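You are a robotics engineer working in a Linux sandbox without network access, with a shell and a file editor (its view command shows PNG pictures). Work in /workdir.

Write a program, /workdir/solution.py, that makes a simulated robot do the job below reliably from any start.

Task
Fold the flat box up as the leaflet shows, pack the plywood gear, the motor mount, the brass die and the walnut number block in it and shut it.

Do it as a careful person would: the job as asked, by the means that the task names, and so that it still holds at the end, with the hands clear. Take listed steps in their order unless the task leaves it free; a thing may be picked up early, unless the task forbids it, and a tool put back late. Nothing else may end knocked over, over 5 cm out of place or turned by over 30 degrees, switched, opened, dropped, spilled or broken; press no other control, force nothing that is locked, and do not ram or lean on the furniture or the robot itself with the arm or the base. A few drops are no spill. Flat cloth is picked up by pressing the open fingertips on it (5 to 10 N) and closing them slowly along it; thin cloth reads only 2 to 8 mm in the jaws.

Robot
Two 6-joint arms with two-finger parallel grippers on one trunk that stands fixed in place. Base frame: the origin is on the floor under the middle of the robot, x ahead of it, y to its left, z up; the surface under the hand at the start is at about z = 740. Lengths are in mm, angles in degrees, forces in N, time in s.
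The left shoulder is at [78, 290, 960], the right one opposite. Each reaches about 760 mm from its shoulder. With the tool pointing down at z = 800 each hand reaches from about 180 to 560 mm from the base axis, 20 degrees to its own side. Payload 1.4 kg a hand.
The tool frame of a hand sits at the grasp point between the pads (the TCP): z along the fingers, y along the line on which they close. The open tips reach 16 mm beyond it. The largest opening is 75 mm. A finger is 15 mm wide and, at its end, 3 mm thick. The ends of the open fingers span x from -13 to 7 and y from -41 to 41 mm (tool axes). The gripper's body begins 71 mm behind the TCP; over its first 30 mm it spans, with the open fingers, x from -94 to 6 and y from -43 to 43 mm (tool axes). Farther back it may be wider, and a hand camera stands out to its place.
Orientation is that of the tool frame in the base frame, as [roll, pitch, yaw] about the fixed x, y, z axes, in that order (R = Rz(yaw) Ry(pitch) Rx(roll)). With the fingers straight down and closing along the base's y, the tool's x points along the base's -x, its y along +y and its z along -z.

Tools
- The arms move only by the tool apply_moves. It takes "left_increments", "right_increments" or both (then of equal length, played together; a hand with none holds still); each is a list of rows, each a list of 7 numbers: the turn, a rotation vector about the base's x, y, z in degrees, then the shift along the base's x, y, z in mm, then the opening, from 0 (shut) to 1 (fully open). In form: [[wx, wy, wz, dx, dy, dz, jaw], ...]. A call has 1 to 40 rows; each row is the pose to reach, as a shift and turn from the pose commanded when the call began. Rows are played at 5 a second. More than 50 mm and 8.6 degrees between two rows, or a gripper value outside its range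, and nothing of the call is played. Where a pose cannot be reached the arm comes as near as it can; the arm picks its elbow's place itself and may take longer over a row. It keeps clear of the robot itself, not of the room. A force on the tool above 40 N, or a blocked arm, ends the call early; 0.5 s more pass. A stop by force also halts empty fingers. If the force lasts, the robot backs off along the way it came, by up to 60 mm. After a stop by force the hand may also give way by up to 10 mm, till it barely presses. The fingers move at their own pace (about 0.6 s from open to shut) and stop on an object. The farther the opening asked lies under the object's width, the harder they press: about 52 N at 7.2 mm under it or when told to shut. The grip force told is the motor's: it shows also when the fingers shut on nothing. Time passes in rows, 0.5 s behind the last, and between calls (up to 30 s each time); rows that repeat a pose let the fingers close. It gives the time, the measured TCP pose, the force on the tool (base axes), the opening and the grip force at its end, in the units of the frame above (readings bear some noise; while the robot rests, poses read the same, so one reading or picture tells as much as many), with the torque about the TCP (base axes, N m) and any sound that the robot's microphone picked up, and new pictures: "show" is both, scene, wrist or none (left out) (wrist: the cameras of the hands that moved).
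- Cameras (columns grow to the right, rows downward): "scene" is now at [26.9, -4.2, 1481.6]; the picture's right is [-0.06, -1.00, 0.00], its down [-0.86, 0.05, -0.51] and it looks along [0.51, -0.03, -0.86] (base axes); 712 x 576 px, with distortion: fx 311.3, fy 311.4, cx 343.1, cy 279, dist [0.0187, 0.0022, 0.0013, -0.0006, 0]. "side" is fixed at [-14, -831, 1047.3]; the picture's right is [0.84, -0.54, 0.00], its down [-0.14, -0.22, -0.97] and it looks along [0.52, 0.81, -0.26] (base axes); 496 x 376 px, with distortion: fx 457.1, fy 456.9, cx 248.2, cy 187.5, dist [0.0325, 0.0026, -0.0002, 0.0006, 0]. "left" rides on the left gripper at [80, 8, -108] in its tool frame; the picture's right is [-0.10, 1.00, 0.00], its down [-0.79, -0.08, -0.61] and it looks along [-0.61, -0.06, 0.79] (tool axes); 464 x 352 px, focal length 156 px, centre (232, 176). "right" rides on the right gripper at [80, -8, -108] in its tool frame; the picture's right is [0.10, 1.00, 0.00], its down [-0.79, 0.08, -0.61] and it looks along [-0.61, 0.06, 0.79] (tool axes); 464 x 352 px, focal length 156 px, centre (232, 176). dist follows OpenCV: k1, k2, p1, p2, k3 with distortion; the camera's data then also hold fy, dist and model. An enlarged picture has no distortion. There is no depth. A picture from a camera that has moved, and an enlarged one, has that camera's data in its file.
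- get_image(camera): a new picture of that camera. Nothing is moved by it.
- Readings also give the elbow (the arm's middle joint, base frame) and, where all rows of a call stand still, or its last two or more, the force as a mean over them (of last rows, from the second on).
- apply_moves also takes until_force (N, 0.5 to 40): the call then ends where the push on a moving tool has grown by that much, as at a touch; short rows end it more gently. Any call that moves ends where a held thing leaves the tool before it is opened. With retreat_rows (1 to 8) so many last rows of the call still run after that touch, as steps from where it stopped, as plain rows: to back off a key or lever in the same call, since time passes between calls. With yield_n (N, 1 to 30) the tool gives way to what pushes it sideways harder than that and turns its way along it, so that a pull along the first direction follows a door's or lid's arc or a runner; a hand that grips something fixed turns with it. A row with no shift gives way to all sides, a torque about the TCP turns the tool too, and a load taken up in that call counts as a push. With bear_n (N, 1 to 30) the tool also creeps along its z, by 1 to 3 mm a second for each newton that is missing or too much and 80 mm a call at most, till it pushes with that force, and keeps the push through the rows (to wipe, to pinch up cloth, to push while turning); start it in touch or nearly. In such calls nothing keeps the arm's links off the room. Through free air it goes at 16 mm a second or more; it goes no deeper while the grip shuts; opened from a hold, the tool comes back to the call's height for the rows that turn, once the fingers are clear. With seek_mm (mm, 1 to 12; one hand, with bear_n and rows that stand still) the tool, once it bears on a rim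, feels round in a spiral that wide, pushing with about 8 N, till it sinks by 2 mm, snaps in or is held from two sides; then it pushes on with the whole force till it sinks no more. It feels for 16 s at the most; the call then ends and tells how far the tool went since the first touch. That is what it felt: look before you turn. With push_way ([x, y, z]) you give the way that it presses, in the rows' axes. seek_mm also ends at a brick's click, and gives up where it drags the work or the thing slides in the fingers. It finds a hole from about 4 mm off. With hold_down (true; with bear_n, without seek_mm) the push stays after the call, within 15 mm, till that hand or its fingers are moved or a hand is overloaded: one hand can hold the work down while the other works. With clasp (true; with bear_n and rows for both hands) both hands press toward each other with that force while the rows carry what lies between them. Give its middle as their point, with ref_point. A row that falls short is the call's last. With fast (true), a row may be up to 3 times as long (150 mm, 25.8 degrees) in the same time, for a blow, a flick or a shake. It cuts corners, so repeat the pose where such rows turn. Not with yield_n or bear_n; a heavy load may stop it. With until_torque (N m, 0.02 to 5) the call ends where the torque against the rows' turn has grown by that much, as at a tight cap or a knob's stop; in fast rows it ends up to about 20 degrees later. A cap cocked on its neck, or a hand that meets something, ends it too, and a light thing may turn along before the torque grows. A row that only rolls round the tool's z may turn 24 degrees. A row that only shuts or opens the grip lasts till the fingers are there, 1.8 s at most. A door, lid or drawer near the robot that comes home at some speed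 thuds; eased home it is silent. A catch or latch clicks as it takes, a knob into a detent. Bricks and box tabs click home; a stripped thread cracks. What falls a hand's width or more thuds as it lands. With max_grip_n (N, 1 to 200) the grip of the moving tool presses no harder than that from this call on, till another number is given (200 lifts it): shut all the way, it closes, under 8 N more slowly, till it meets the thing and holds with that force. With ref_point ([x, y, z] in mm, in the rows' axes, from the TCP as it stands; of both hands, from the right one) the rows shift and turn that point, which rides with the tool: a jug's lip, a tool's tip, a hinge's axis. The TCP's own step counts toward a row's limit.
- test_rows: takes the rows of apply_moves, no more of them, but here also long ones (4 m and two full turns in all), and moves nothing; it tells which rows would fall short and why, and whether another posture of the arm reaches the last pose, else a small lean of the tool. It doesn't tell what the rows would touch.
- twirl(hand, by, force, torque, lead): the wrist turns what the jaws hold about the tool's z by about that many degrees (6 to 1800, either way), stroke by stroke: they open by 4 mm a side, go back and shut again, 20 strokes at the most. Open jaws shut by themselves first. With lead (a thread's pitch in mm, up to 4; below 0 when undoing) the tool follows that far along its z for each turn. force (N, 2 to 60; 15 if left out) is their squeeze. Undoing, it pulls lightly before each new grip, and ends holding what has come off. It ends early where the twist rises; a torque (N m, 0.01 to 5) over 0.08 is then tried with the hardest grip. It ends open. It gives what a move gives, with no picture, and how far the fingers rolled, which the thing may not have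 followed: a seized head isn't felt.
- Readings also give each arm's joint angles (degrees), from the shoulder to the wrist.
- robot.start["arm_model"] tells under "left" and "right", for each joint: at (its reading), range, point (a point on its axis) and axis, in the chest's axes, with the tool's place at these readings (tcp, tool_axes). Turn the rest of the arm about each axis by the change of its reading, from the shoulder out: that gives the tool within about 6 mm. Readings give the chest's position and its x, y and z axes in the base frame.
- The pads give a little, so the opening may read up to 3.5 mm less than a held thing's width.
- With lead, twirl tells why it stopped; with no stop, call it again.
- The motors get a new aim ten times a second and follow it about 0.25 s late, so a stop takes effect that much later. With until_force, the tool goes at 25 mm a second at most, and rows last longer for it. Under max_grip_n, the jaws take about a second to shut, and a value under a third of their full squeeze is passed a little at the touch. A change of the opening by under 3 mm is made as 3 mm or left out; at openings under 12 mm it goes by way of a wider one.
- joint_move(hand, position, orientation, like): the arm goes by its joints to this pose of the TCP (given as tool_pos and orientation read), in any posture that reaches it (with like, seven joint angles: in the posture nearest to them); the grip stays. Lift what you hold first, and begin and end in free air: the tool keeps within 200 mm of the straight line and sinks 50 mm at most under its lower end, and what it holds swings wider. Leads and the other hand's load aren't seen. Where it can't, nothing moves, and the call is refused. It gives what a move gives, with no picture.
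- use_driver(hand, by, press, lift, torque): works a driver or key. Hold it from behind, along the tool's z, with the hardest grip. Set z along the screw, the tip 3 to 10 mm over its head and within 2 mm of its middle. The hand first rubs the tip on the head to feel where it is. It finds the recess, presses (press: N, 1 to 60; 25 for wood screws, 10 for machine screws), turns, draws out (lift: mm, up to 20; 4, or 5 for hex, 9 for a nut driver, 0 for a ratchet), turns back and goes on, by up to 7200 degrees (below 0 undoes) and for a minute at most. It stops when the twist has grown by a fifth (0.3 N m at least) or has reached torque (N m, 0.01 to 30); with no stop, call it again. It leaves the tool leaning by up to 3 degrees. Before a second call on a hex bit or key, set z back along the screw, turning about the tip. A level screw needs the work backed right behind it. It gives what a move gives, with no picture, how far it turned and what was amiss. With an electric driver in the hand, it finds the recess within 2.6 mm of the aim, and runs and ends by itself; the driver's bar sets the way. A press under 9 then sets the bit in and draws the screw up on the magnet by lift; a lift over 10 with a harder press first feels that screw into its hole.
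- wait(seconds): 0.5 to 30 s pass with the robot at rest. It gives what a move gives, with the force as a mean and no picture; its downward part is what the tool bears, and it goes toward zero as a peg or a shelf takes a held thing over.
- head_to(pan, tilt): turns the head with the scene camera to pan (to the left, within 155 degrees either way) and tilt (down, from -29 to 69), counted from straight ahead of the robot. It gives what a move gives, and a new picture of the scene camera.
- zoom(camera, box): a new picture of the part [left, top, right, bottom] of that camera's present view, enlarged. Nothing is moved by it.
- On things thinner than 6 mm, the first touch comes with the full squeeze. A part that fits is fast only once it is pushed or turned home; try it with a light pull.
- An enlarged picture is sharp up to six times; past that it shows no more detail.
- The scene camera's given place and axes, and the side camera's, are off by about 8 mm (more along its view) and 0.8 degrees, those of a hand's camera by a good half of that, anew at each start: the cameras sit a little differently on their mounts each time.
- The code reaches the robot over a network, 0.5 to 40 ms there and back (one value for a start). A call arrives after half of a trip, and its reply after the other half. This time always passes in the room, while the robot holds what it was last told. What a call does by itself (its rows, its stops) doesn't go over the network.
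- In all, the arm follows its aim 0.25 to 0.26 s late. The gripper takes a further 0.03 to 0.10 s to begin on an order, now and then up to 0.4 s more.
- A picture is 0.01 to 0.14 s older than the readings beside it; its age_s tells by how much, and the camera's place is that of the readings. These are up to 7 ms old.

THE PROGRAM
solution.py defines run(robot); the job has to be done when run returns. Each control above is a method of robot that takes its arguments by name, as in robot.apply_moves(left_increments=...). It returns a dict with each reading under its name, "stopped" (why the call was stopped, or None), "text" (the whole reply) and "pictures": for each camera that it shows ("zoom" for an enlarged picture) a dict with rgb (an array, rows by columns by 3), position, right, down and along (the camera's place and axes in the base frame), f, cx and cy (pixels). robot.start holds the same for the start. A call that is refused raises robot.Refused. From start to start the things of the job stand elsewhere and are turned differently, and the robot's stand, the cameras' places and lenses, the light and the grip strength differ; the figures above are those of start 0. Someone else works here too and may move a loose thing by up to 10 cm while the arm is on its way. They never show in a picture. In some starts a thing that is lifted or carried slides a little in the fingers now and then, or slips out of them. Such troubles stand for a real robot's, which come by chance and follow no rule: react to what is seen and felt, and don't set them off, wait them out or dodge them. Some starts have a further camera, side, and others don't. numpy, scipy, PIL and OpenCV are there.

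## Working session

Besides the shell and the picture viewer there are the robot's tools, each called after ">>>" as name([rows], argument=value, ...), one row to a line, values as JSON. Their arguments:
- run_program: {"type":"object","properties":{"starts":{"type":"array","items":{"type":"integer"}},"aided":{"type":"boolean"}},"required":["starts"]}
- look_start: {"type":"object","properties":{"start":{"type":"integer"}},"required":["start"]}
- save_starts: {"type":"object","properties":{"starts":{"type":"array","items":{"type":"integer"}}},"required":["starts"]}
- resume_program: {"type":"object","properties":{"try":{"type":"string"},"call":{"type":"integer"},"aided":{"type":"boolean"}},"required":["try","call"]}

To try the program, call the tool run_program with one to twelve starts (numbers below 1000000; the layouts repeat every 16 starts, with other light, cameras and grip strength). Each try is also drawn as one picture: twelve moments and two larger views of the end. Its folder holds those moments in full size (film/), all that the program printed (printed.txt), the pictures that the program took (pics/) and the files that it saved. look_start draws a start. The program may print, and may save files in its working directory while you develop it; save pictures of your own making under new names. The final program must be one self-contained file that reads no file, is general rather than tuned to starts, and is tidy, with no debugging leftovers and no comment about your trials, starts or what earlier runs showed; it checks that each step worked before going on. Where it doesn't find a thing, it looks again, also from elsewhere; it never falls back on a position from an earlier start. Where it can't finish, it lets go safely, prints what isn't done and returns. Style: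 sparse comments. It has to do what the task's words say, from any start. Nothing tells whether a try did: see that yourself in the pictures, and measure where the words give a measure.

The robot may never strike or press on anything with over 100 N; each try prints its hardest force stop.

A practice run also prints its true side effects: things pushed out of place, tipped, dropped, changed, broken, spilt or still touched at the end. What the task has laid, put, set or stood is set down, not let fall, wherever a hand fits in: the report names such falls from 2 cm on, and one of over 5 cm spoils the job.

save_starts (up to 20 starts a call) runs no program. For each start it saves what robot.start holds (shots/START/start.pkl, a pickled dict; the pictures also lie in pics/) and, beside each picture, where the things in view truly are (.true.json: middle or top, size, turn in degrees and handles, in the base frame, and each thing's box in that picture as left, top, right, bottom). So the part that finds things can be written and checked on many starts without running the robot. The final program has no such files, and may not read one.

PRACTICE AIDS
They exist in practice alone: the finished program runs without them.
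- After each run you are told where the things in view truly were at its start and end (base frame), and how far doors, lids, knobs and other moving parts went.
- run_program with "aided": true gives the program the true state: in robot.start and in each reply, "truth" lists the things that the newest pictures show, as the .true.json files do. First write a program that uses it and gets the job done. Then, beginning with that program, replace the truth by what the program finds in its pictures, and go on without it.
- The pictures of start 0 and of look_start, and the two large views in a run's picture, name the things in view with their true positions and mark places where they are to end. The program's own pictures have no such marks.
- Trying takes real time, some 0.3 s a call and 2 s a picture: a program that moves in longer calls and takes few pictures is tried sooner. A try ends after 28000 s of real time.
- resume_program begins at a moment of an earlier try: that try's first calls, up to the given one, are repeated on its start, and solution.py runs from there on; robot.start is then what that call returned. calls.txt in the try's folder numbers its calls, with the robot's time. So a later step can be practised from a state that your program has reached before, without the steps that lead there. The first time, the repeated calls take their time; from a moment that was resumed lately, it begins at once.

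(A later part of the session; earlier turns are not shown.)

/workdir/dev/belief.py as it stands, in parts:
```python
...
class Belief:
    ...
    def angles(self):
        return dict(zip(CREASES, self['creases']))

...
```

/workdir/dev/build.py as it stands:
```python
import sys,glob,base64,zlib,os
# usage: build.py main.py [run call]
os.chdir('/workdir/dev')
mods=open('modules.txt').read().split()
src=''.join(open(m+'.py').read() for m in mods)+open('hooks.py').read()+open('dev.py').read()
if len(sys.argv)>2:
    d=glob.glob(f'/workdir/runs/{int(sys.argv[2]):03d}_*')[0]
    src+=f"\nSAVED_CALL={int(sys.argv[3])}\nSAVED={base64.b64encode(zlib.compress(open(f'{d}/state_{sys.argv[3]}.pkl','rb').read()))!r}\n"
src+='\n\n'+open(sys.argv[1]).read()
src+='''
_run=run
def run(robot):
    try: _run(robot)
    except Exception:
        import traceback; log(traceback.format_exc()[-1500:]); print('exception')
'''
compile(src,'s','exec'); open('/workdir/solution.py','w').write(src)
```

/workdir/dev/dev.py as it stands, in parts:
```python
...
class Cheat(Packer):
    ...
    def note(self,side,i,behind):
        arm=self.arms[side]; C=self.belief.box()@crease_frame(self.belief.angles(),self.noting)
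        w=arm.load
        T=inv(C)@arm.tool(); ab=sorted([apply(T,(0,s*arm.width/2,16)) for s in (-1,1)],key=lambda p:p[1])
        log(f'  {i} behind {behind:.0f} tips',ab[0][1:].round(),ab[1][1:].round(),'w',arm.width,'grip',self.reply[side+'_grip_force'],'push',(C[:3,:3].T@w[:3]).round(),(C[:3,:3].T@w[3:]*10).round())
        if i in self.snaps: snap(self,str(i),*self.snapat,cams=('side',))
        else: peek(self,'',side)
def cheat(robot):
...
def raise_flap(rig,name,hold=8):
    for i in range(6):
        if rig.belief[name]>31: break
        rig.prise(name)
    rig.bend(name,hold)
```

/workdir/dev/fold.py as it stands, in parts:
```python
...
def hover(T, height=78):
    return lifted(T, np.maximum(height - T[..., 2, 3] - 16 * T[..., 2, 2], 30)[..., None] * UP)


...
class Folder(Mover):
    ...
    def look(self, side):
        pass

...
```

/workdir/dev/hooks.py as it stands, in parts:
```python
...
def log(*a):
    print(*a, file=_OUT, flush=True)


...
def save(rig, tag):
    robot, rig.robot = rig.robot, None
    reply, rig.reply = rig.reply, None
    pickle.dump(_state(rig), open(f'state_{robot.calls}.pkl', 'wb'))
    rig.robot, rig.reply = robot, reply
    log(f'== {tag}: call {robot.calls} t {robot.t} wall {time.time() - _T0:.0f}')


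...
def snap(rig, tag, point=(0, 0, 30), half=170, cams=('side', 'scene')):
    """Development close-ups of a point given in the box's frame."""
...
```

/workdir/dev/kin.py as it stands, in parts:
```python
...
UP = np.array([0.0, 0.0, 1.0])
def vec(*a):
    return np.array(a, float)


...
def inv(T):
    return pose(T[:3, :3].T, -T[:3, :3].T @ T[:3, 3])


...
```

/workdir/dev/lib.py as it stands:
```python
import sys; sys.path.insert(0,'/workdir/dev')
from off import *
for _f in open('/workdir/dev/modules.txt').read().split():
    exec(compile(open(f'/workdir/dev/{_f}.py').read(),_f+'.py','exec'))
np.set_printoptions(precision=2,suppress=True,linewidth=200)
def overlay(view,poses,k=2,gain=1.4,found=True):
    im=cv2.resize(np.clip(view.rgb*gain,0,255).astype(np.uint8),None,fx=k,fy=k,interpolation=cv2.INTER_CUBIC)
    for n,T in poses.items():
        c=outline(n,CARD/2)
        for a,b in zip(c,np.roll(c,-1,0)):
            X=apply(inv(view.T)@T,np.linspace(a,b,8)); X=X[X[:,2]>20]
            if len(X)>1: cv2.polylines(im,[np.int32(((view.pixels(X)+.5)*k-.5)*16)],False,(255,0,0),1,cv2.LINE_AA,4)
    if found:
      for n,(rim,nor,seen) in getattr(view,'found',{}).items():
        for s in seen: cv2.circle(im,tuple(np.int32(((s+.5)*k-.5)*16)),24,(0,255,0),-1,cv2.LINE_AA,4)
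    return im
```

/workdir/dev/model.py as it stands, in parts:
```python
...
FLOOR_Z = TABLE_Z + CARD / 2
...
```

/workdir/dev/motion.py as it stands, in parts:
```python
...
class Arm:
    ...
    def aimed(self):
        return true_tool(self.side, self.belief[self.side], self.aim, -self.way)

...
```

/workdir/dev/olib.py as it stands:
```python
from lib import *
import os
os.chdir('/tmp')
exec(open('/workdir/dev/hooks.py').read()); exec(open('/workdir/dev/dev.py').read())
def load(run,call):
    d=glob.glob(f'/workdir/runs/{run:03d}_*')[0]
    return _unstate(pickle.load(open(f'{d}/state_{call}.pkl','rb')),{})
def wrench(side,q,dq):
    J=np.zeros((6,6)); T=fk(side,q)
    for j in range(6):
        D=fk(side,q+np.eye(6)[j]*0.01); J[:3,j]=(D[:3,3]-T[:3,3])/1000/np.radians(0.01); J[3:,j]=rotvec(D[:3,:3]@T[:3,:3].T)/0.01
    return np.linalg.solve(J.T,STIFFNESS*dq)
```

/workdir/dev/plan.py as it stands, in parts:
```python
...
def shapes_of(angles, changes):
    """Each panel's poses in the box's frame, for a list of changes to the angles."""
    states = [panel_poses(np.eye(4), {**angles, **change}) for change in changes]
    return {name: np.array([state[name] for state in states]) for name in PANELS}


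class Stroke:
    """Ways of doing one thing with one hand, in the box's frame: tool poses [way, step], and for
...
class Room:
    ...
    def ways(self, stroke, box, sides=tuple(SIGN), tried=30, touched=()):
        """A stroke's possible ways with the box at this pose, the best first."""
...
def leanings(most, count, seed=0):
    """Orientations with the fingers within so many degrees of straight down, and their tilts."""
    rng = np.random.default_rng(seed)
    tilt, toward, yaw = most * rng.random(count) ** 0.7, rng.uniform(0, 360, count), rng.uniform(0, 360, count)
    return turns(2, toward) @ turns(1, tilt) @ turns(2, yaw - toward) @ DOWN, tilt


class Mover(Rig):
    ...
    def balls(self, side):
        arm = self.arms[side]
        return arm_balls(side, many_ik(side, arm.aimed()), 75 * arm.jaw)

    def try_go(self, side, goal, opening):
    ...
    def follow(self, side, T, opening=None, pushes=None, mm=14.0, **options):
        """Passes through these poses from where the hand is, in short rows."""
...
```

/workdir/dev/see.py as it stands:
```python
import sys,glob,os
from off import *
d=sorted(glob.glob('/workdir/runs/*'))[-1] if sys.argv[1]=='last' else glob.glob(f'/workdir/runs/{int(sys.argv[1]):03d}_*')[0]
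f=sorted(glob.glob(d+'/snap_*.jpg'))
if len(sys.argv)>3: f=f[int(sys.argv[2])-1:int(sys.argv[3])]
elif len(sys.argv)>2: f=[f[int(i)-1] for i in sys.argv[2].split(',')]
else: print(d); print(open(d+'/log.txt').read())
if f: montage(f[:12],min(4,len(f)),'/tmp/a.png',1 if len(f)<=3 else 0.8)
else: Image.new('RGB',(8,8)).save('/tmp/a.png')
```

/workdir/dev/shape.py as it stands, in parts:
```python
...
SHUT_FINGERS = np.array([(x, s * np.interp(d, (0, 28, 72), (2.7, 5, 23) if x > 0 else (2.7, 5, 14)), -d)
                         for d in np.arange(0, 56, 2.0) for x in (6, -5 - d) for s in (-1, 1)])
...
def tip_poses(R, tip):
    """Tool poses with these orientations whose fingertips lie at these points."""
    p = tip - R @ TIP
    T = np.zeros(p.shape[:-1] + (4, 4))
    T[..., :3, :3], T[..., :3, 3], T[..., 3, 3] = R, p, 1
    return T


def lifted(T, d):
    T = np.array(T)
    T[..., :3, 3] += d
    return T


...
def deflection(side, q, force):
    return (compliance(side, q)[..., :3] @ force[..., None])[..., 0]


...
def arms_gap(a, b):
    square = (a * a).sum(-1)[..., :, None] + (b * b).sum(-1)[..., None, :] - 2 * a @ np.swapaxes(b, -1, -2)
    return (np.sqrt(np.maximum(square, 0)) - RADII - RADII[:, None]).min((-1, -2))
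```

```bash
cd /workdir/runs; for r in 047 049 051; do echo "== $r"; cut -c1-210 ${r}_start14/log.txt | head -75; done
```

```text
== 047
   look 363.8 box 394,-90,741 80 t0 side-=84.5 side+=81.4
   look 365.2 box 394,-90,741 80 t0 
right 14.210256850137391
      a tips [-56.3  -0. ] [14.9 22.1] grip 0.0 w 74.5 F [-1.2  1.8 17.3] M [-5.9 -0.6  0.7] 84.5
      8 tips [-56.7  -0.4] [-8.4 24. ] grip 0.0 w 54.1 F [-1.   3.  17.7] M [-4.1 -0.1  0.9] 
   *  box 395,-90,741 80 t0 side-=111.5
      9 tips [-55.4  -0.2] [-13.5  22.4] grip 0.1 w 47.6 F [-0.6  2.  17.6] M [-3.2 -0.3  0.7] 
   *  box 395,-90,741 80 t0 side-=119.1
      10 tips [-53.1   0.4] [-19.4  20.2] grip 0.1 w 39.1 F [-0.7  2.6 15.7] M [-2.3 -0.1  1. ] 
   *  box 395,-90,741 80 t0 side-=131.7
      11 tips [-51.7  -0.3] [-22.4  16.4] grip 2.6 w 33.7 F [ 1.7 -1.8 22.8] M [0.3 1.2 0.1] 
   *  box 393,-90,741 79 t0 back_ear-=-3.2 front_ear-=-3.2 side-=136.5
      12 tips [-45.8  -0.9] [-21.   12.5] grip 4.2 w 28.2 F [ 0.1 -0.9 18. ] M [ 2.7  0.1 -0.2] 
   *  box 393,-90,741 79 t0 back_ear-=-8.1 front_ear-=-8.1 side-=138.5
      13 tips [-45.6  -0.5] [-20.7  12.6] grip 4.0 w 28.2 F [ 0.2 -1.6 18.2] M [ 2.7  0.1 -0.4] 
   *  box 393,-90,741 79 t0 
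      14 tips [-45.9  -0.6] [-20.9  12.5] grip 3.7 w 28.2 F [ 0.3 -2.1 18.6] M [2.9 0.1 0.5] 
   *  box 393,-90,741 79 t0 
   [1] held side: box 393,-90,741 79 t0 
   look 384.3 box 392,-90,741 79 t0 back_ear-=0.1 front_ear-=0.1 side-=84.5
   look 386.2 box 392,-90,741 79 t0 
right 13.51607901533146
      a tips [-53.5  -0.2] [17.6 22.1] grip 0.1 w 74.5 F [ 1.2  3.3 18.9] M [-6.6 -0.9 -0.4] 81.3
      8 tips [-50.4   0.4] [-3. 25.] grip 0.1 w 53.4 F [-0.2  3.  15.4] M [-3.2 -0.2  0.4] 
   *  box 391,-89,741 79 t0 side+=107.2
      9 tips [-49.4   0.3] [-8.2 23.5] grip 0.1 w 47.3 F [-1.1  2.7 13.7] M [-3.5  0.3  0.4] 
   *  box 391,-89,741 79 t0 side+=113.9
      10 tips [-47.2   0.2] [-13.3  21. ] grip 0.0 w 39.8 F [ 0.1  2.9 12.8] M [-2.6 -0.2 -0.1] 
   *  box 392,-89,741 79 t0 side+=121.1
      11 tips [-45.7   1.4] [-17.7  18. ] grip 0.3 w 32.6 F [ 4.  -0.5 10.2] M [ 0.7 -1.   1. ] 
   *  box 393,-90,741 79 t0 side+=128.3
      12 tips [-42.4   1.7] [-17.6  15.1] grip 2.2 w 28.2 F [ 3.5 -1.3 11. ] M [ 1.6 -0.7  0.5] 
   *  box 393,-90,741 79 t0 back_ear+=-1.3 front_ear+=-1.3 side+=135.0
      13 tips [-35.4   0.9] [-13.3   9.6] grip 3.2 w 23.8 F [ 2.5 -0.5 13.9] M [ 1.6 -0.4  0.6] 
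   *  box 393,-90,741 79 t0 
      14 tips [-35.    0.8] [-12.8   9.5] grip 2.4 w 23.8 F [ 1.9 -0.8 14.7] M [ 1.7 -0.3  0.4] 
   *  box 393,-90,741 79 t0 
   [2] held side: box 393,-90,741 79 t0 
   look 406.4 box 396,-92,741 79 t0 side+=81.7
== sides: call 272 t 406.4 wall 107
== 049
   look 363.8 box 394,-90,741 80 t0 side-=84.5 side+=81.4
   look 374.4 box 394,-90,741 80 t0 front_ear+=-0.8
   look 380.0 box 394,-90,741 80 t0 
   * ear box 394,-90,741 80 t0 back_ear-=147.4 side-=80.5
   look 395.8 box 394,-90,742 80 t0 back_ear-=85.7
   look 402.5 box 394,-90,742 80 t0 
   look 407.1 box 394,-90,741 80 t0 
   * ear box 394,-90,741 80 t0 back_ear+=147.1 side+=78.7
   look 422.9 box 394,-90,741 80 t0 back_ear+=85.5
   look 436.6 box 394,-90,741 80 t0 
   look 441.6 box 394,-90,741 80 t0 
   * ear box 394,-90,741 80 t0 front_ear+=146.1 side+=76.9
   look 457.1 box 394,-90,741 80 t0 front_ear+=85.0
   look 465.5 box 394,-90,741 80 t0 
   look 469.9 box 394,-90,741 80 t0 
   * ear box 394,-90,741 80 t0 front_ear-=143.7 side-=75.4
   look 485.1 box 394,-91,741 80 t0 front_ear-=83.4
   look 493.0 box 394,-91,741 80 t0 
   look 496.6 box 392,-89,742 81 t0 side+=82.3
   look 498.7 box 392,-89,742 81 t0 
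   look 502.4 box 394,-86,741 81 t0 side-=85.1
== straight: call 282 t 502.4 wall 313
   look 510.5 box 394,-86,741 81 t0 
      prised True tips [-1.7  1.8] [46.  27.4] grip 13.2 w 54.1 F [-1.   1.9 18. ] M [-5.2 -0.1  0.5] 16.2
   look 517.8 box 393,-88,742 81 t0 inner=1.9 top=3.2
   look 519.6 box 393,-88,742 81 t0 
      prised True tips [4.3 2.4] [50.2 27.7] grip 9.8 w 52.4 F [-2.4  2.3 18.5] M [-5.3  0.3 -0.1] 19.1
   look 526.8 box 393,-86,742 81 t0 front=-0.8 inner=3.2
   look 529.1 box 393,-86,742 81 t0 
   >> 301 stopped in row 14 (left hand): the held thing left the tool; the commanded pose is now the measured one
      prised False tips [7.9 5.7] [45.9 31.5] grip 4.5 w 45.9 F [ 1.2  2.6 17.4] M [-5.9  3.2  2.7] 16.4
   look 537.5 box 383,-86,742 79 t0 inner=8.7
   look 539.6 box 383,-86,742 79 t0 
   >> 309 stopped in row 13 (left hand): the held thing left the tool; the commanded pose is now the measured one
      prised False tips [4.5 4.4] [43.9 25.9] grip 4.6 w 44.9 F [-0.7  2.2 19. ] M [-3.9 -0.2  0.1] 11.1
   look 548.6 box 382,-88,742 79 t0 inner=15.4 top=4.1
== prised: call 313 t 548.6 wall 421
   look 552.0 box 382,-88,742 79 t0 
   look 557.2 box 382,-88,741 79 t0 front=0.6
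left 7.6 [-48.7  -4.8  17.7] [-18.8 -18.8 -88.6]
[ 90.7   3.  -50.    0.    0.6  19.6]
  3 behind 3 tips [94.  4.] [94.  4.] w 0.0 grip 39.4 push [-0.  0.  0.] [0. 0. 0.]
   [1] 3 side: box 382,-88,741 79 t0 top=5.0
[ 78.8  30.  -50.    0.   13.1  27.6]
  4 behind 6 tips [83. 26.] [83. 26.] w 0.0 grip 39.6 push [-1.  0.  3.] [0. 0. 0.]
   *  box 382,-88,741 79 t0 front=7.4 inner=24.5 top=11.7
[ 66.2  50.4 -45.    0.   27.4  32.6]
  5 behind 2 tips [68. 50.] [68. 50.] w 0.0 grip 39.5 push [-1.  0.  3.] [0. 0. 0.]
   [2] 5 side: box 382,-88,741 79 t0 front=23.3 inner=26.0 top=13.6
[ 48.7  66.9 -38.    8.   43.5  33.6]
  6 behind 1 tips [51. 69.] [56. 64.] w 7.5 grip 0.1 push [-1.  0.  3.] [0. 0. 0.]
   *  box 382,-88,741 79 t0 front=40.7 inner=26.8
[ 27.8  77.8 -30.   20.   59.6  33.6]
  7 behind 1 tips [30. 82.] [48. 71.] w 20.4 grip 0.0 push [-1.  0.  3.] [0. 0. 0.]
   *  box 382,-88,741 79 t0 front=56.7 side-=84.0
[  4.8  82.4 -24.   32.   75.7  33.6]
  8 behind 3 tips [ 5. 87.] [34. 73.] w 32.0 grip 0.1 push [-1.  1.  1.] [0. 0. 0.]
   *  box 382,-88,741 79 t0 front=74.2 inner=26.0 front_ear-=86.8 side-=83.0 front_ear+=86.4
[-18.8  79.3 -18.   42.   90.   37.6]
  9 behind 3 tips [-17.  84.] [23. 71.] w 42.2 grip 0.1 push [-1.  1.  1.] [0. 0. 0.]
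   [3] 9 side: box 382,-88,741 79 t0 front=89.4 front_ear-=89.5 front_ear+=89.7
[-33.6  65.2 -14.   48.   90.   68. ]
  10 behind 5 tips [-31.  73.] [16. 61.] w 47.9 grip 0.0 push [-1.  0. -0.] [0. 0. 0.]
   *  box 382,-88,741 79 t0 front=91.2 inner=40.9 front_ear-=97.3 front_ear+=95.9 side+=81.4 top=24.2
[-37.8  53.6 -10.   50.   90.   86. ]
  11 behind 4 tips [-37.  61.] [13. 52.] w 50.7 grip 0.0 push [-1. -0. -1.] [0. 0. 0.]
   [4] 11 side: box 382,-88,741 79 t0 inner=42.2 front_ear-=100.9 front_ear+=98.9 top=42.1
[-38.6  44.3  -6.   50.   90.  102. ]
  12 behind 6 tips [-38.  53.] [12. 47.] w 50.7 grip 0.1 push [-0. -2. -5.] [0. 0. 0.]
   *  box 382,-88,741 79 t0 inner=59.0 front_ear-=99.0 front_ear+=97.6 top=39.6
[-35.9  35.8  -2.   46.   90.  118. ]
  13 behind 10 tips [-44.  37.] [ 1. 34.] w 45.9 grip 0.2 push [-3.  3. -1.] [0. 0. 0.]
   [5] 13 side: box 382,-88,741 79 t0 front=90.1 inner=81.5 front_ear-=92.7 front_ear+=92.7 side+=83.4 top=38.2
   >> 350 stopped in row 1 (left hand): the held thing left the tool; the commanded pose is now the measured one
[-31.   28.4   1.   39.   90.  134. ]
== 051
   look 548.6 box 382,-88,742 79 t0 inner=15.4 front_ear-=82.9 side-=84.8 back_ear+=84.8 front_ear+=85.0 side+=82.2 top=4.1
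   look 552.7 box 382,-88,742 79 t0 back_ear-=85.0
   look 558.0 box 382,-88,741 79 t0 
left 7.6 [-39.1 -11.8  17.6] [-18.8 -18.8 -88.6]
[-31.7  64.5 -22.   46.   90.   68. ]
  10 behind 4 tips [-32.  71.] [ 9. 53.] w 44.5 grip 0.0 push [-0. -0. -2.] [0. 0. 0.]
   *  box 382,-88,741 79 t0 front=91.0 inner=41.6 front_ear-=95.6 side-=83.0 front_ear+=94.4 top=26.0
[-34.8  53.4 -22.   43.   90.   86. ]
  11 behind 4 tips [-37.  59.] [ 4. 42.] w 44.5 grip 0.3 push [-1.  1. -1.] [0. 0. 0.]
   *  box 382,-88,741 79 t0 inner=43.3 front_ear-=98.1 front_ear+=96.7 top=44.0
[-34.8  46.1 -22.   40.   90.  100. ]
  12 behind 3 tips [-34.  51.] [ 2. 35.] w 39.8 grip 1.1 push [-1.  1. -3.] [0. 0. 0.]
   [1] 12 side: box 382,-88,741 79 t0 inner=60.8 front_ear-=95.7 front_ear+=95.3 top=42.8
   >> 336 stopped in row 2 (left hand): the held thing left the tool; the commanded pose is now the measured one
[-24  56 -22  29  90  90]
  13 behind 8 tips [-18.  53.] [ 9. 42.] w 28.9 grip 1.5 push [-2.  1. -2.] [0. 0. 0.]
   *  box 382,-88,741 79 t0 front=82.9 inner=70.4 front_ear-=88.4 front_ear+=88.3 top=38.7
[-15  59 -22  19  90  85]
  14 behind 7 tips [-10.  57.] [ 7. 51.] w 18.0 grip 3.0 push [-1.  0. -2.] [0. 0. 0.]
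   [2] 14 side: box 382,-88,741 79 t0 front=85.1 inner=64.2 side+=83.4 top=33.6
== narrow: call 340 t 575.4 wall 75
[-15  54 -18  19  90 100]
  15 behind 4 tips [-15.  59.] [ 2. 53.] w 17.3 grip 0.3 push [ 1.  0. -4.] [0. 0. 0.]
   [3] 15 side: box 382,-88,741 79 t0 front=90.2 inner=57.1 front_ear-=92.0 front_ear+=92.5
[-15  48 -12  19  90 125]
  16 behind 5 tips [-16.  56.] [ 1. 52.] w 17.3 grip 0.0 push [ 4. -0. -9.] [0. 0. 0.]
   [4] 16 side: box 382,-88,741 79 t0 inner=63.2 front_ear-=93.4 front_ear+=94.0 top=39.0
[-15  40  -5  19  90 145]
  17 behind 10 tips [-17.  53.] [ 0. 51.] w 17.3 grip 0.0 push [  9.  -1. -20.] [0. 0. 0.]
   [5] 17 side: box 382,-88,741 79 t0 inner=69.7 front_ear-=95.0 top=41.7
[-15  28   0  19  90 160]
  18 behind 15 tips [-17.  46.] [ 0. 46.] w 17.7 grip 1.4 push [ 10.  -2. -22.] [0. 0. 0.]
   *  box 383,-88,741 79 t0 inner=75.3 side-=83.9
   >> 361 stopped in row 2 (left hand): the force on the tool passed its limit at 42 N (the readings are from after the stop); the commanded pose is now the measured one
Traceback (most recent call last):
  File "solution.py", line 1583, in run
    try: _run(robot)
         ~~~~^^^^^^^
  File "solution.py", line 1571, in run
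    b=rig.force(s,T[i],way.opening[i],limit=24,lag=4,tries=1 if i in (13,14) or i>18 else 4); log(np.array(rows[i])); rig.note(s,i,b)
  File "solution.py", line 1004, in force
    self.follow(side, goal, opening, mm=10)
    ~~~~~~~~~~~^^^^^^^^^^^^^^^^^^^^^^^^^^^^
  File "solution.py", line 999, in follow
    self.play({side: path}, {side: np.clip(jaws, 0, 1)}, {side: forces}, **options)
    ~~~~~~~~~^^^^^^^^^^^^^^^^^^^^^^^^^^^^^^^^^^^^^^^^^^^^^^^^^^^^^^^^^^^^^^^^^^^^^^
  File "solution.py", line 746, in play
    steps = self.send(self.short_rows(steps), options)
  File "solution.py", line 783, in send
    raise Stopped(stop)
<run_path>.Stopped: stopped in row 2 (left hand): the force on the tool passed its limit at 42 N (the readings are from after the stop); the commanded pose is now the measured one
```

```bash
cd /workdir/dev; cat old/press.py; grep -n "def lift" -A22 old/fold_048.py | head -70
```

```text
def press_stroke(angles, name, most=166):
    """One finger pins the card well inside a standing wall while the other lays the wall nearly flat toward it."""
    start, pin = angles[name], -54
    rows = landing(pin, 75, 0, 20, start, 50) + [(pin, 0, roll, 75, 20, start + roll / 3) for roll in (9, 18)]
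    for angle in (105, 120, 135, 148, 158, most, most):
        y, z = (rx(angle) @ vec(0, np.interp(angle, (120, 166), (27, 33)), -CARD / 2))[1:] - (pin, CARD / 2)
        rows.append((pin, 0, np.degrees(np.arctan2(z, y)), np.hypot(y, z), 20, angle))
    rows += [(pin, 0, 26, 42, 20, 135), (pin, 0, 24, 66, 14, 100), (pin, 0, 14, 75, 6, 95), (pin, 8, 10, 75, 0, 95), (pin, 66, 10, 75, 0, 95)]
    return flap_stroke(angles, name, rows)


100:def lift_rows(f, g):
101-    """The jaws take the inner wall and draw the front wall part of the way up by it.
102-    Rows: the inner fingertip's place and height, the hand's roll, the opening, the wall's angle and that of its inner part."""
103-    y, z = on_inner_wall(f, 75 - f, 18)
104-    wide = min(on_inner_wall(f, g, 48)[0] - y + 24, 60)
105-    rows = [(y - 14 + rise / 4, z + 3 + rise, -15, wide, f, g) for rise in (60, 0)]
106-    for a in (f, f, 18, 36, 54, 74, 74, 50, 36):
107-        roll = 0.42 * a - 15
108-        rows.append((*on_inner_wall(a, 90 + roll - a, 18), roll, 0, a, 90 + roll - a))
109-    y, z = rows[-1][:2]
110-    return rows + [(y - 12, z, 0, 40, 32, g), (y - 12, z + 52, -10, 40, 32, g)]
111-
112-
113-def roll_rows(f, g):
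114-    """One fingertip draws the front wall up, folds the inner wall over the ears and wipes down it; then the jaws pinch the two."""
115-    rows = []
116-    for front, fold, distance, roll, opening in (
117-            (f, g, 24, -25, 40), ((f + 60) / 2, g + 8, 22, -25, 45), (62, 64, 21, -25, 48), (76, 74, 21, -22, 50),
118-            (88, 84, 22, -18, 50), (90, 96, 24, -12, 50), (90, 108, 26, -6, 48), (90, 120, 28, 0, 42), (90, 132, 30, 3, 34),
119-            (90, 144, 33, 5, 29), (90, 155, 37, 5, 25), (90, 165, 41, 5, 20), (90, 173, 44, 4, 14), (90, 180, 46, 2, 8)):
120-        top, slope = max(fold - 80, 0.15 * fold), front + fold
121-        tip = sum(length * rx(angle)[1:, 1] for length, angle in ((51, front), (7, front + top), (distance, slope)))
122-        tip = tip - np.interp(slope, (110, 170), (4, 1.4)) * rx(slope)[1:, 2] - (0, CARD / 2)
--
307:    def lift_front(self):
308-        way, holder = self.pin(*wall_strokes(self.belief.angles(), lift_rows))
309-        side, T = way.side, self.belief.box() @ way.T
310-        self.follow(side, T[:9], way.opening[:9], mm=9)
311-        tell(self, side, 'front', 'lifted', side); log(self.robot.state())
312-        self.robot.wait(seconds=2)
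313-        self.follow(side, T[9:], way.opening[9:])
314-        self.unpin(holder)
315-        self.look(side)
```

```bash
cd /workdir/runs; cut -c1-210 049_start14/log.txt | tail -n +76; cut -c1-210 052_start14/log.txt | head -60; ls 049_start14; cd ../dev; python3 see.py 49 1 12
```

```text
  14 behind 4 tips [-34.  34.] [ 5. 34.] w 39.1 grip 1.2 push [-3.  3. -1.] [0. 0. 0.]
   *  box 382,-88,741 79 t0 front=88.0 inner=93.0 front_ear-=89.3 side-=83.9 front_ear+=89.3 top=36.4
   >> 354 stopped in row 1 (left hand): the held thing left the tool; the commanded pose is now the measured one
[-24.7  21.7   3.   30.   90.  150. ]
  15 behind 5 tips [-26.  30.] [ 4. 32.] w 29.2 grip 1.1 push [-2.  3. -4.] [0. 0. 0.]
   [6] 15 side: box 382,-88,741 79 t0 front=88.9 inner=107.5 side-=85.2 side+=85.2
   >> 358 stopped in row 1 (left hand): the held thing left the tool; the commanded pose is now the measured one
[-17.2  17.1   3.   20.   90.  165. ]
  16 behind 19 tips [-16.   4.] [4. 5.] w 20.1 grip 1.4 push [-3.  4.  3.] [0. 0. 0.]
   [7] 16 side: box 382,-88,741 79 t0 front=90.4 inner=122.2 side-=87.4 side+=87.4 top=45.0
[ -8.4  14.6   2.    9.   90.  180. ]
  17 behind 12 tips [-7. 10.] [ 2. 10.] w 9.2 grip 6.6 push [-3.  5. 10.] [0. 0. 0.]
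   [8] 17 side: box 382,-87,744 79 t2 back=1.7 inner=120.2 top=59.2
== pinched: call 365 t 589.8 wall 537
   look 595.2 box 382,-87,741 79 t0 back=0.3 front=51.7 inner=70.2 front_ear-=83.4 side-=85.0 front_ear+=85.0 side+=82.2 top=30.5
   [9] end side: box 382,-87,741 79 t0 
   [10] end left: box 382,-87,741 79 t0 
== front: call 371 t 595.2 wall 550
   look 589.9 box 382,-87,744 79 t2 back=1.7 front=90.5 inner=120.2 back_ear-=85.0 front_ear-=90.0 side-=87.8 back_ear+=84.8 front_ear+=90.0 side+=87.7 top=59.3
try -20 22 10
  0 behind 0 tips [-15.  30.] [ 1. 24.] w 17.7 grip 9.4 push [0. 0. 0.] [0. 0. 0.]
   *  box 382,-87,741 79 t0 back=0.3 front=89.6 inner=117.5 top=44.0
  1 behind 0 tips [-14.  29.] [ 1. 24.] w 16.0 grip 46.5 push [0. 0. 0.] [0. 0. 0.]
   *  box 382,-87,741 79 t0 inner=122.0 top=42.7
  2 behind 0 tips [-14.  30.] [ 1. 24.] w 16.0 grip 46.4 push [0. 0. 0.] [0. 0. 0.]
   *  box 382,-87,741 79 t0 
  -13 behind 0 tips [-11.  26.] [ 1. 24.] w 11.9 grip 55.3 push [0. 0. 0.] [0. 0. 0.]
   *  box 382,-87,741 79 t0 top=50.5
  -7 behind 0 tips [-9. 25.] [ 1. 24.] w 9.5 grip 55.2 push [0. 0. 0.] [0. 0. 0.]
   *  box 382,-87,741 79 t0 front=90.5 top=57.0
  0 behind 0 tips [-7. 25.] [ 2. 25.] w 8.2 grip 55.1 push [0. 0. 0.] [0. 0. 0.]
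   *  box 382,-87,741 79 t0 inner=120.7 top=58.7
  6 behind 0 tips [-8. 24.] [ 1. 25.] w 8.8 grip 55.5 push [0. 0. 0.] [0. 0. 0.]
   *  box 382,-87,741 79 t0 
  12 behind 0 tips [-8. 24.] [ 3. 25.] w 10.9 grip 55.3 push [0. 0. 0.] [0. 0. 0.]
   *  box 382,-87,741 79 t0 inner=119.2 top=60.3
   [1]  side: box 382,-87,741 79 t0 
  9 behind 0 tips [-7. 25.] [ 1. 25.] w 8.2 grip 55.0 push [0. 0. 0.] [0. 0. 0.]
   *  box 382,-87,741 79 t0 inner=121.2 top=58.2
try -25 12 18
  0 behind 0 tips [-13.  39.] [ 2. 33.] w 16.3 grip 10.8 push [0. 0. 0.] [0. 0. 0.]
   *  box 382,-86,741 79 t0 front=89.1 inner=113.6 top=42.8
  1 behind 0 tips [-12.  40.] [ 2. 34.] w 14.6 grip 47.1 push [0. 0. 0.] [0. 0. 0.]
   *  box 382,-86,741 79 t0 front=89.9 inner=124.4 top=33.0
  2 behind 0 tips [-9. 38.] [ 4. 32.] w 14.6 grip 46.7 push [0. 0. 0.] [0. 0. 0.]
   *  box 382,-86,741 79 t0 inner=125.3 top=31.8
  -16 behind 0 tips [-8. 36.] [ 4. 33.] w 12.2 grip 34.4 push [0. 0. 0.] [0. 0. 0.]
   *  box 382,-86,741 79 t0 inner=122.4 top=43.3
  -8 behind 0 tips [-7. 35.] [ 3. 34.] w 9.5 grip 55.3 push [0. 0. 0.] [0. 0. 0.]
   *  box 382,-86,741 79 t0 top=51.3
  0 behind 0 tips [-6. 33.] [ 2. 33.] w 8.2 grip 55.6 push [0. 0. 0.] [0. 0. 0.]
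   *  box 382,-86,741 79 t0 inner=121.0 top=58.4
  6 behind 0 tips [-7. 33.] [ 2. 33.] w 8.8 grip 55.4 push [0. 0. 0.] [0. 0. 0.]
   *  box 382,-86,741 79 t0 inner=119.9 top=59.6
  12 behind 0 tips [-7. 32.] [ 3. 34.] w 10.5 grip 55.2 push [0. 0. 0.] [0. 0. 0.]
   *  box 382,-86,741 79 t0 
   [2]  side: box 382,-86,741 79 t0 
  9 behind 0 tips [-6. 33.] [ 1. 33.] w 7.8 grip 54.4 push [0. 0. 0.] [0. 0. 0.]
   *  box 382,-86,741 79 t0 inner=121.5 top=57.8
try -15 32 18
  0 behind 0 tips [-15.  21.] [ 2. 16.] w 17.3 grip 4.8 push [0. 0. 0.] [0. 0. 0.]
   *  box 382,-86,741 79 t0 inner=116.7 top=49.3
  1 behind 0 tips [-13.  21.] [ 2. 17.] w 15.0 grip 55.0 push [0. 0. 0.] [0. 0. 0.]
   *  box 382,-86,741 79 t0 inner=120.6
  2 behind 0 tips [-10.  18.] [ 4. 15.] w 15.0 grip 55.3 push [0. 0. 0.] [0. 0. 0.]
   *  box 382,-86,741 79 t0 
  -10 behind 0 tips [-7. 16.] [ 3. 15.] w 10.5 grip 55.4 push [0. 0. 0.] [0. 0. 0.]
   *  box 382,-86,741 79 t0 top=57.0
  -5 behind 0 tips [-6. 16.] [ 3. 16.] w 8.8 grip 45.9 push [0. 0. 0.] [0. 0. 0.]
   *  box 382,-86,741 79 t0 top=59.3
  0 behind 0 tips [-4. 16.] [ 4. 16.] w 8.2 grip 44.2 push [0. 0. 0.] [0. 0. 0.]
   *  box 382,-86,741 79 t0 inner=119.6
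  6 behind 0 tips [-6. 15.] [ 3. 16.] w 9.2 grip 50.0 push [0. 0. 0.] [0. 0. 0.]
   *  box 382,-86,741 79 t0 top=60.5
  12 behind 0 tips [-7. 14.] [ 5. 16.] w 12.2 grip 54.7 push [0. 0. 0.] [0. 0. 0.]
   *  box 382,-86,741 79 t0 inner=118.2 top=61.4
   [3]  side: box 382,-86,741 79 t0 
  9 behind 0 tips [-6. 16.] [ 2. 16.] w 8.2 grip 53.0 push [0. 0. 0.] [0. 0. 0.]
calls.txt
film
film.png
log.txt
pics
printed.txt
snap_001.jpg
snap_002.jpg
snap_003.jpg
snap_004.jpg
snap_005.jpg
snap_006.jpg
snap_007.jpg
snap_008.jpg
snap_009.jpg
snap_010.jpg
solution.py
state_282.pkl
state_313.pkl
state_365.pkl
state_371.pkl
```

View /tmp/a.png

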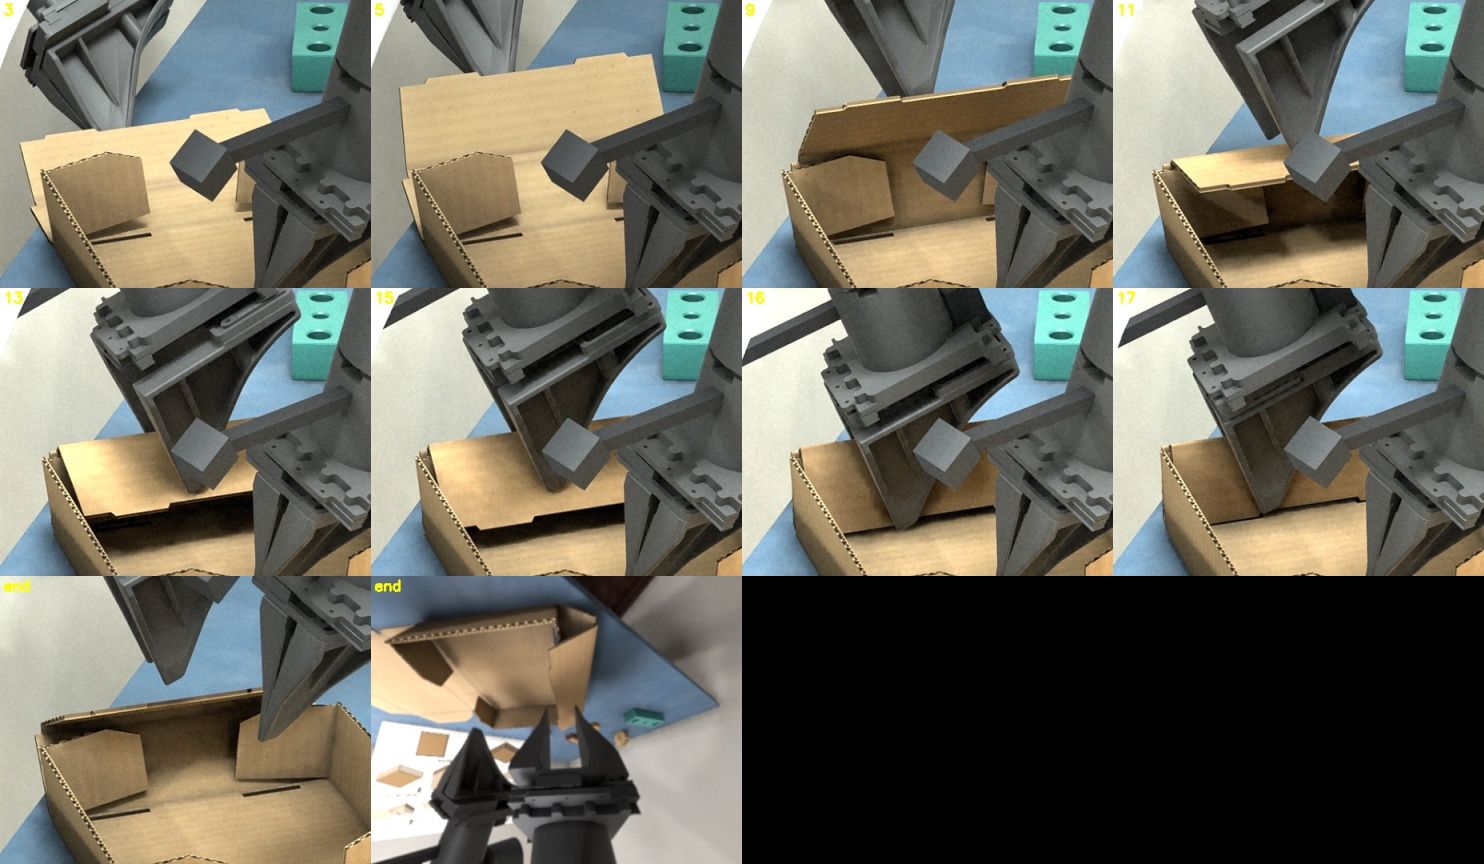

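```bash
cd /workdir/dev; cat > t2.py <<'E'
from olib import *
rig=load(49,365); A={**rig.belief.angles(),'front':90,'top':59,'inner':120,'side+':88,'side-':88,'front_ear+':90,'front_ear-':90}
box=rig.belief.box(); print((inv(box)@rig.arms['left'].aimed()).round(2))
R=leanings(50,4000,3)[0]; R=R[np.abs(R[:,1,1])>0.75]; rng=np.random.default_rng(0)
v=rng.uniform(-75,75,len(R)); low=(SHUT_FINGERS[:8]@np.swapaxes(R,-1,-2))[...,2].min(1)
tip=np.c_[np.full(len(R),75.5),v,56-low]
T=tip_poses(R,tip); T=np.stack([lifted(T,25*UP),T,T],1)
st=Stroke(T,0,shapes_of(A,[{}]),[0,0,25],('front','top','inner','front_ear+','front_ear-'),5*(1+R[:,2,2]))
ws=rig.room.ways(st,box,{'right'},400); print(len(ws))
L=rig.balls('left')
g=np.array([arms_gap(w.balls,L).min() for w in ws])
for i in np.argsort(-g)[:8]: w=ws[i]; print(round(g[i]),round(w.score,1),w.T[1][:3,3],w.T[1][:3,2]*10,w.T[1][:3,0]*10,np.abs(deflection('right',w.q[1],-25*UP)))
E
python3 t2.py
```

```text
[[ 0.   1.   0.  77. ]
 [ 0.9  0.  -0.4 22.5]
 [-0.4  0.  -0.9 33.1]
 [ 0.   0.   0.   1. ]]
396
14 1.7 [ 71.  -62.3  72.5] [ 2.8  4.2 -8.6] [9.3 1.2 3.6] [ 0.   8.5  4.1  3.9 13.4  2.2]
13 -4.4 [ 68.2 -69.1  72.6] [ 4.5  4.3 -7.8] [-7.8 -2.4 -5.8] [0.  8.8 4.4 3.2 8.9 1.4]
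13 14.1 [ 64.7 -76.1  72. ] [ 6.8  1.6 -7.2] [-7.1  4.  -5.8] [ 0.   8.9  5.3  3.4 11.1  2.4]
12 10.0 [ 65.9 -70.8  71.8] [ 6.   3.9 -7. ] [-6.9 -1.8 -7. ] [ 0.   8.7  4.7  0.9 11.5  1. ]
11 2.1 [ 67.7 -65.9  72.4] [ 4.9  3.  -8.2] [8.5 0.4 5.2] [ 0.   8.5  4.7  1.  15.7  1.5]
0 10.1 [ 68.1 -77.9  72.6] [ 4.6  3.4 -8.2] [-6.4 -5.  -5.8] [0.  9.  4.9 0.1 7.9 0.1]
-3 13.9 [ 65.6 -72.8  71.9] [ 6.2  2.6 -7.4] [-6.8 -3.  -6.7] [0.  8.9 5.3 3.2 9.8 0. ]
-6 11.3 [ 71.8 -66.8  73. ] [ 2.3  0.4 -9.7] [-9.6 -1.4 -2.3] [0.  9.  5.1 0.8 0.1 0.1]
```

```bash
cd /workdir/dev; cat > e9.py <<'E'
def run(robot):
    rig=cheat(robot); rig.look('right'); s='left'; arm=rig.arms[s]; arm.load[:]=0
    box=rig.belief.box(); A=rig.belief.angles()
    rig.noting='front'; rig.snaps=(); rig.snapat=((80,0,35),110)
    T=arm.aimed(); rig.follow(s,[T,T],13); T=lifted(T,box[:3,:3]@vec(-0.5,33,3)); rig.follow(s,[T,T],13); rig.follow(s,[T,T,T],9.5); rig.note(s,0,0)
    r=rig.arms['right']; rig.follow('right',[r.aimed(),hover(r.aimed(),FLOOR_Z+90)],0); rig.look('right'); box=rig.belief.box()
    R=leanings(50,4000,3)[0]; R=R[np.abs(R[:,1,1])>0.75]; rng=np.random.default_rng(0)
    v=rng.uniform(-70,0,len(R)); low=(SHUT_FINGERS[:8]@np.swapaxes(R,-1,-2))[...,2].min(1)
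    T=tip_poses(R,np.c_[np.full(len(R),75.5),v,56-low]); T=np.stack([lifted(T,25*UP),T,T],1)
    st=Stroke(T,0,shapes_of(A,[{}]),[0,0,25],('front','top','inner','front_ear+','front_ear-'),25*(1+R[:,2,2]))
    ws=rig.room.ways(st,box,{'right'},400); L=rig.balls('left')
    w=max(ws,key=lambda w:min(arms_gap(w.balls,L).min(),25)+w.score/3); log(w.T[1],arms_gap(w.balls,L).min())
    log(rig.try_go('right',w.q[0],0)); T=box@w.T
    rig.follow('right',[T[1],T[1]],0); rig.note('right',0,0); snap(rig,'touch',*rig.snapat,cams=('side',)); save(rig,'touch')
    global MOST_LEAN
    MOST_LEAN=10
    for f in (8,14,20,24,28,32):
        rig.follow('right',[T[1]]*3,0,-f*UP); log(f,rig.reply['right_contact_force']); rig.note('right',f,0)
    snap(rig,'pressed',*rig.snapat,cams=('side',))
    save(rig,'pressed')
    rig.follow('right',[T[1],T[0]],0); rig.note('right',0,0)
    T=arm.aimed(); rig.follow(s,[T,T,T],25); rig.note(s,0,0)
E
python3 build.py e9.py 49 365
```

```text
(no output)
```

>>> resume_program(try="049_start14", call=365, aided=true)

```text
start 14: the program ran to its end; ended at 609 s after 24 calls; force stops 0; side effects: parts box front is still touched; parts box roll is still touched; parts box inner is still touched; picture: runs/053_start14/film.png
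truly, at the start (base frame, mm): flat box middle [325.0, -154.0, 741.0], turned 123.0 degrees; plywood gear middle [702.0, 155.0, 749.0], turned 101.0 degrees; flat box inside top [324.0, -155.0, 743.0], turned 123.0 degrees; motor mount middle [558.0, -33.0, 748.0], turned 109.0 degrees; brass die middle [504.0, 60.0, 748.0], turned 18.0 degrees; walnut number block middle [713.0, -9.0, 749.0], turned 27.0 degrees; flat box right side middle [264.0, -60.0, 741.0], turned to -0.0 degrees (shut 90.0, open 0.0); flat box back wall middle [236.0, -213.0, 741.0], turned to -0.0 degrees (shut 90.0, open 0.0); flat box front wall middle [415.0, -96.0, 741.0], turned to -0.0 degrees (shut 90.0, open 0.0); flat box right back ear middle [175.0, -119.0, 741.0], turned to 0.0 degrees (shut 90.0, open 0.0); flat box right front ear middle [354.0, -2.0, 741.0], turned to -0.0 degrees (shut 90.0, open 0.0); flat box left side middle [387.0, -248.0, 741.0], turned to 0.0 degrees (shut 90.0, open 0.0); flat box wall top middle [439.0, -80.0, 741.0], turned to -0.0 degrees (shut 90.0, open 0.0); flat box inner wall middle [463.0, -64.0, 741.0], turned to -0.0 degrees (shut 90.0, open 0.0); flat box left back ear middle [297.0, -306.0, 741.0], turned to 0.0 degrees (shut 90.0, open 0.0); flat box left front ear middle [477.0, -189.0, 741.0], turned to -0.0 degrees (shut 90.0, open 0.0)
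truly, at the end (base frame, mm): flat box middle [374.0, -87.0, 741.0], turned 171.0 degrees; plywood gear middle [701.0, 121.0, 765.0], turned 148.0 degrees; flat box inside top [374.0, -89.0, 743.0], turned 171.0 degrees; motor mount middle [596.0, -128.0, 748.0], turned 90.0 degrees; brass die middle [614.0, 34.0, 748.0], turned 0.0 degrees; walnut number block middle [684.0, -36.0, 749.0], turned 27.0 degrees; flat box right front ear middle [330.0, -1.0, 768.0], turned to 90.0 degrees (shut 90.0, open 0.0); flat box wall top middle [387.0, -11.0, 793.0], turned to 80.1 degrees (shut 90.0, open 0.0); flat box inner wall middle [386.0, -13.0, 768.0], turned to 100.3 degrees (shut 90.0, open 0.0); flat box front wall middle [388.0, -7.0, 767.0], turned to 90.4 degrees (shut 90.0, open 0.0); flat box left front ear middle [444.0, -19.0, 768.0], turned to 90.0 degrees (shut 90.0, open 0.0); flat box left side middle [460.0, -101.0, 767.0], turned to 88.8 degrees (shut 90.0, open 0.0); flat box right side middle [288.0, -73.0, 767.0], turned to 88.8 degrees (shut 90.0, open 0.0); flat box left back ear middle [419.0, -176.0, 768.0], turned to 85.0 degrees (shut 90.0, open 0.0); flat box right back ear middle [303.0, -157.0, 768.0], turned to 84.7 degrees (shut 90.0, open 0.0); flat box back wall middle [357.0, -193.0, 742.0], turned to -0.0 degrees (shut 90.0, open 0.0)
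truly, parts that move: flat box right side turns from 90 (shut) to 0 (open) degrees: -0 at the start, -0 to 88.8 on the way, 88.8 at the end; flat box back wall turns from 90 (shut) to 0 (open) degrees: -0 at the start, -0 to 1.7 on the way, -0 at the end; flat box front wall turns from 90 (shut) to 0 (open) degrees: -0 at the start, -0 to 90.5 on the way, 90.4 at the end; flat box right back ear turns from 90 (shut) to 0 (open) degrees: 0 at the start, 0 to 84.8 on the way, 84.7 at the end; flat box right front ear turns from 90 (shut) to 0 (open) degrees: -0 at the start, -0 to 90 on the way, 90 at the end; flat box left side turns from 90 (shut) to 0 (open) degrees: 0 at the start, 0 to 88.8 on the way, 88.8 at the end; flat box wall top turns from 90 (shut) to 0 (open) degrees: -0 at the start, -0 to 80.1 on the way, 80.1 at the end; flat box inner wall turns from 90 (shut) to 0 (open) degrees: -0 at the start, -0 to 121.6 on the way, 100.3 at the end
exception
```

```bash
cd /workdir/dev; python3 see.py last | cut -c1-220
```

```text
/workdir/runs/053_start14
   look 589.9 box 382,-87,744 79 t2 back=1.7 front=90.5 inner=120.2 back_ear-=85.0 side-=87.8 back_ear+=84.8 front_ear+=90.0 side+=87.7 top=59.3
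   >> 369 stopped in row 3 (left hand): the held thing left the tool; the commanded pose is now the measured one
  0 behind 0 tips [-9. 26.] [ 1. 26.] w 9.9 grip 9.1 push [0. 0. 0.] [0. 0. 0.]
   *  box 381,-87,741 79 t0 back=0.3 top=56.4
   look 598.2 box 377,-88,742 81 t1 top=57.8
[[ -0.7   0.5   0.4  69.4]
 [  0.6   0.8   0.1 -61.6]
 [ -0.2   0.3  -0.9  72.9]
 [  0.    0.    0.    1. ]] 26.133256906075047
True
  0 behind 0 tips [-8. 54.] [-8. 54.] w 0.0 grip 41.9 push [0. 0. 0.] [0. 0. 0.]
   *  box 375,-88,742 81 t1 front_ear-=90.0
   [1] touch side: box 375,-88,742 81 t1 
== touch: call 378 t 602.0 wall 43
8 [-0.5, -1.8, 10.7]
  8 behind 0 tips [-8. 53.] [-8. 53.] w 0.0 grip 42.7 push [0. 0. 0.] [0. 0. 0.]
   *  box 375,-88,742 81 t0 top=59.2
14 [0.0, -1.0, 17.6]
  14 behind 0 tips [-8. 52.] [-8. 52.] w 0.0 grip 42.5 push [0. 0. 0.] [0. 0. 0.]
   *  box 374,-87,742 81 t0 inner=119.0 top=60.4
20 [-1.2, -2.7, 24.6]
  20 behind 0 tips [-9. 50.] [-9. 50.] w 0.0 grip 42.4 push [0. 0. 0.] [0. 0. 0.]
   *  box 374,-87,742 81 t0 inner=112.8 top=67.1
   >> 385 heard: click, click
24 [0.6, -1.2, 27.7]
  24 behind 0 tips [-11.  46.] [-11.  46.] w 0.0 grip 42.3 push [0. 0. 0.] [0. 0. 0.]
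   *  box 374,-87,742 81 t0 inner=100.4 side-=88.8 side+=88.8 top=80.0
28 [-0.2, -1.4, 30.5]
  28 behind 0 tips [-13.  41.] [-13.  41.] w 0.0 grip 42.5 push [0. 0. 0.] [0. 0. 0.]
   *  box 374,-87,742 81 t0 
   >> 389 stopped in row 1 (right hand): the arm was blocked (hand on something outside); the commanded pose is now the measured one
Traceback (most recent call last):
  File "solution.py", line 1588, in run
    try: _run(robot)
         ~~~~^^^^^^^
  File "solution.py", line 1580, in run
    rig.follow('right',[T[1]]*3,0,-f*UP); log(f,rig.reply['right_contact_force']); rig.note('right',f,0)
    ~~~~~~~~~~^^^^^^^^^^^^^^^^^^^^^^^^^^
  File "solution.py", line 999, in follow
    self.play({side: path}, {side: np.clip(jaws, 0, 1)}, {side: forces}, **options)
    ~~~~~~~~~^^^^^^^^^^^^^^^^^^^^^^^^^^^^^^^^^^^^^^^^^^^^^^^^^^^^^^^^^^^^^^^^^^^^^^
  File "solution.py", line 746, in play
    steps = self.send(self.short_rows(steps), options)
  File "solution.py", line 783, in send
    raise Stopped(stop)
<run_path>.Stopped: stopped in row 1 (right hand): the arm was blocked (hand on something outside); the commanded pose is now the measured one
```

View /tmp/a.png

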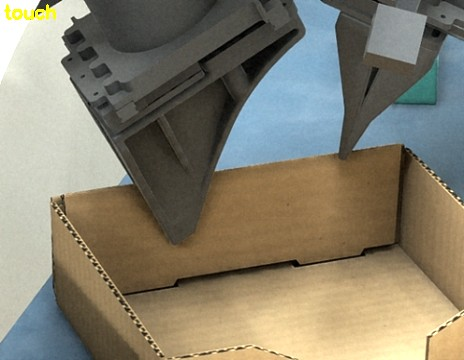

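```bash
cd /workdir/dev; cat > e9.py <<'E'
def run(robot):
    rig=cheat(robot); rig.look('right'); arm=rig.arms['left']; r=rig.arms['right']
    rig.noting='front'; rig.snaps=(); rig.snapat=((80,0,35),110)
    global MOST_LEAN
    MOST_LEAN=10
    T=r.aimed()
    for f in (20,22,24,26):
        rig.follow('right',[T]*3,0,-f*UP); log(f,rig.reply['right_contact_force']); c='click' in rig.reply['text']; rig.note('right',f,0)
        if c: break
    MOST_LEAN=7.5
    rig.follow('right',[T,lifted(T,45*UP)],0); rig.note('right',0,0)
    T=arm.aimed(); rig.follow('left',[T,T,lifted(T,60*UP)],25); rig.look('left')
    save(rig,'clicked')
    for n in ('wing+','wing-'):
        raise_flap(rig,n)
    save(rig,'wings')
    snap(rig,'wings',(-150,0,30),220,cams=('side','scene'))
E
python3 build.py e9.py 53 378
```

```text
(no output)
```

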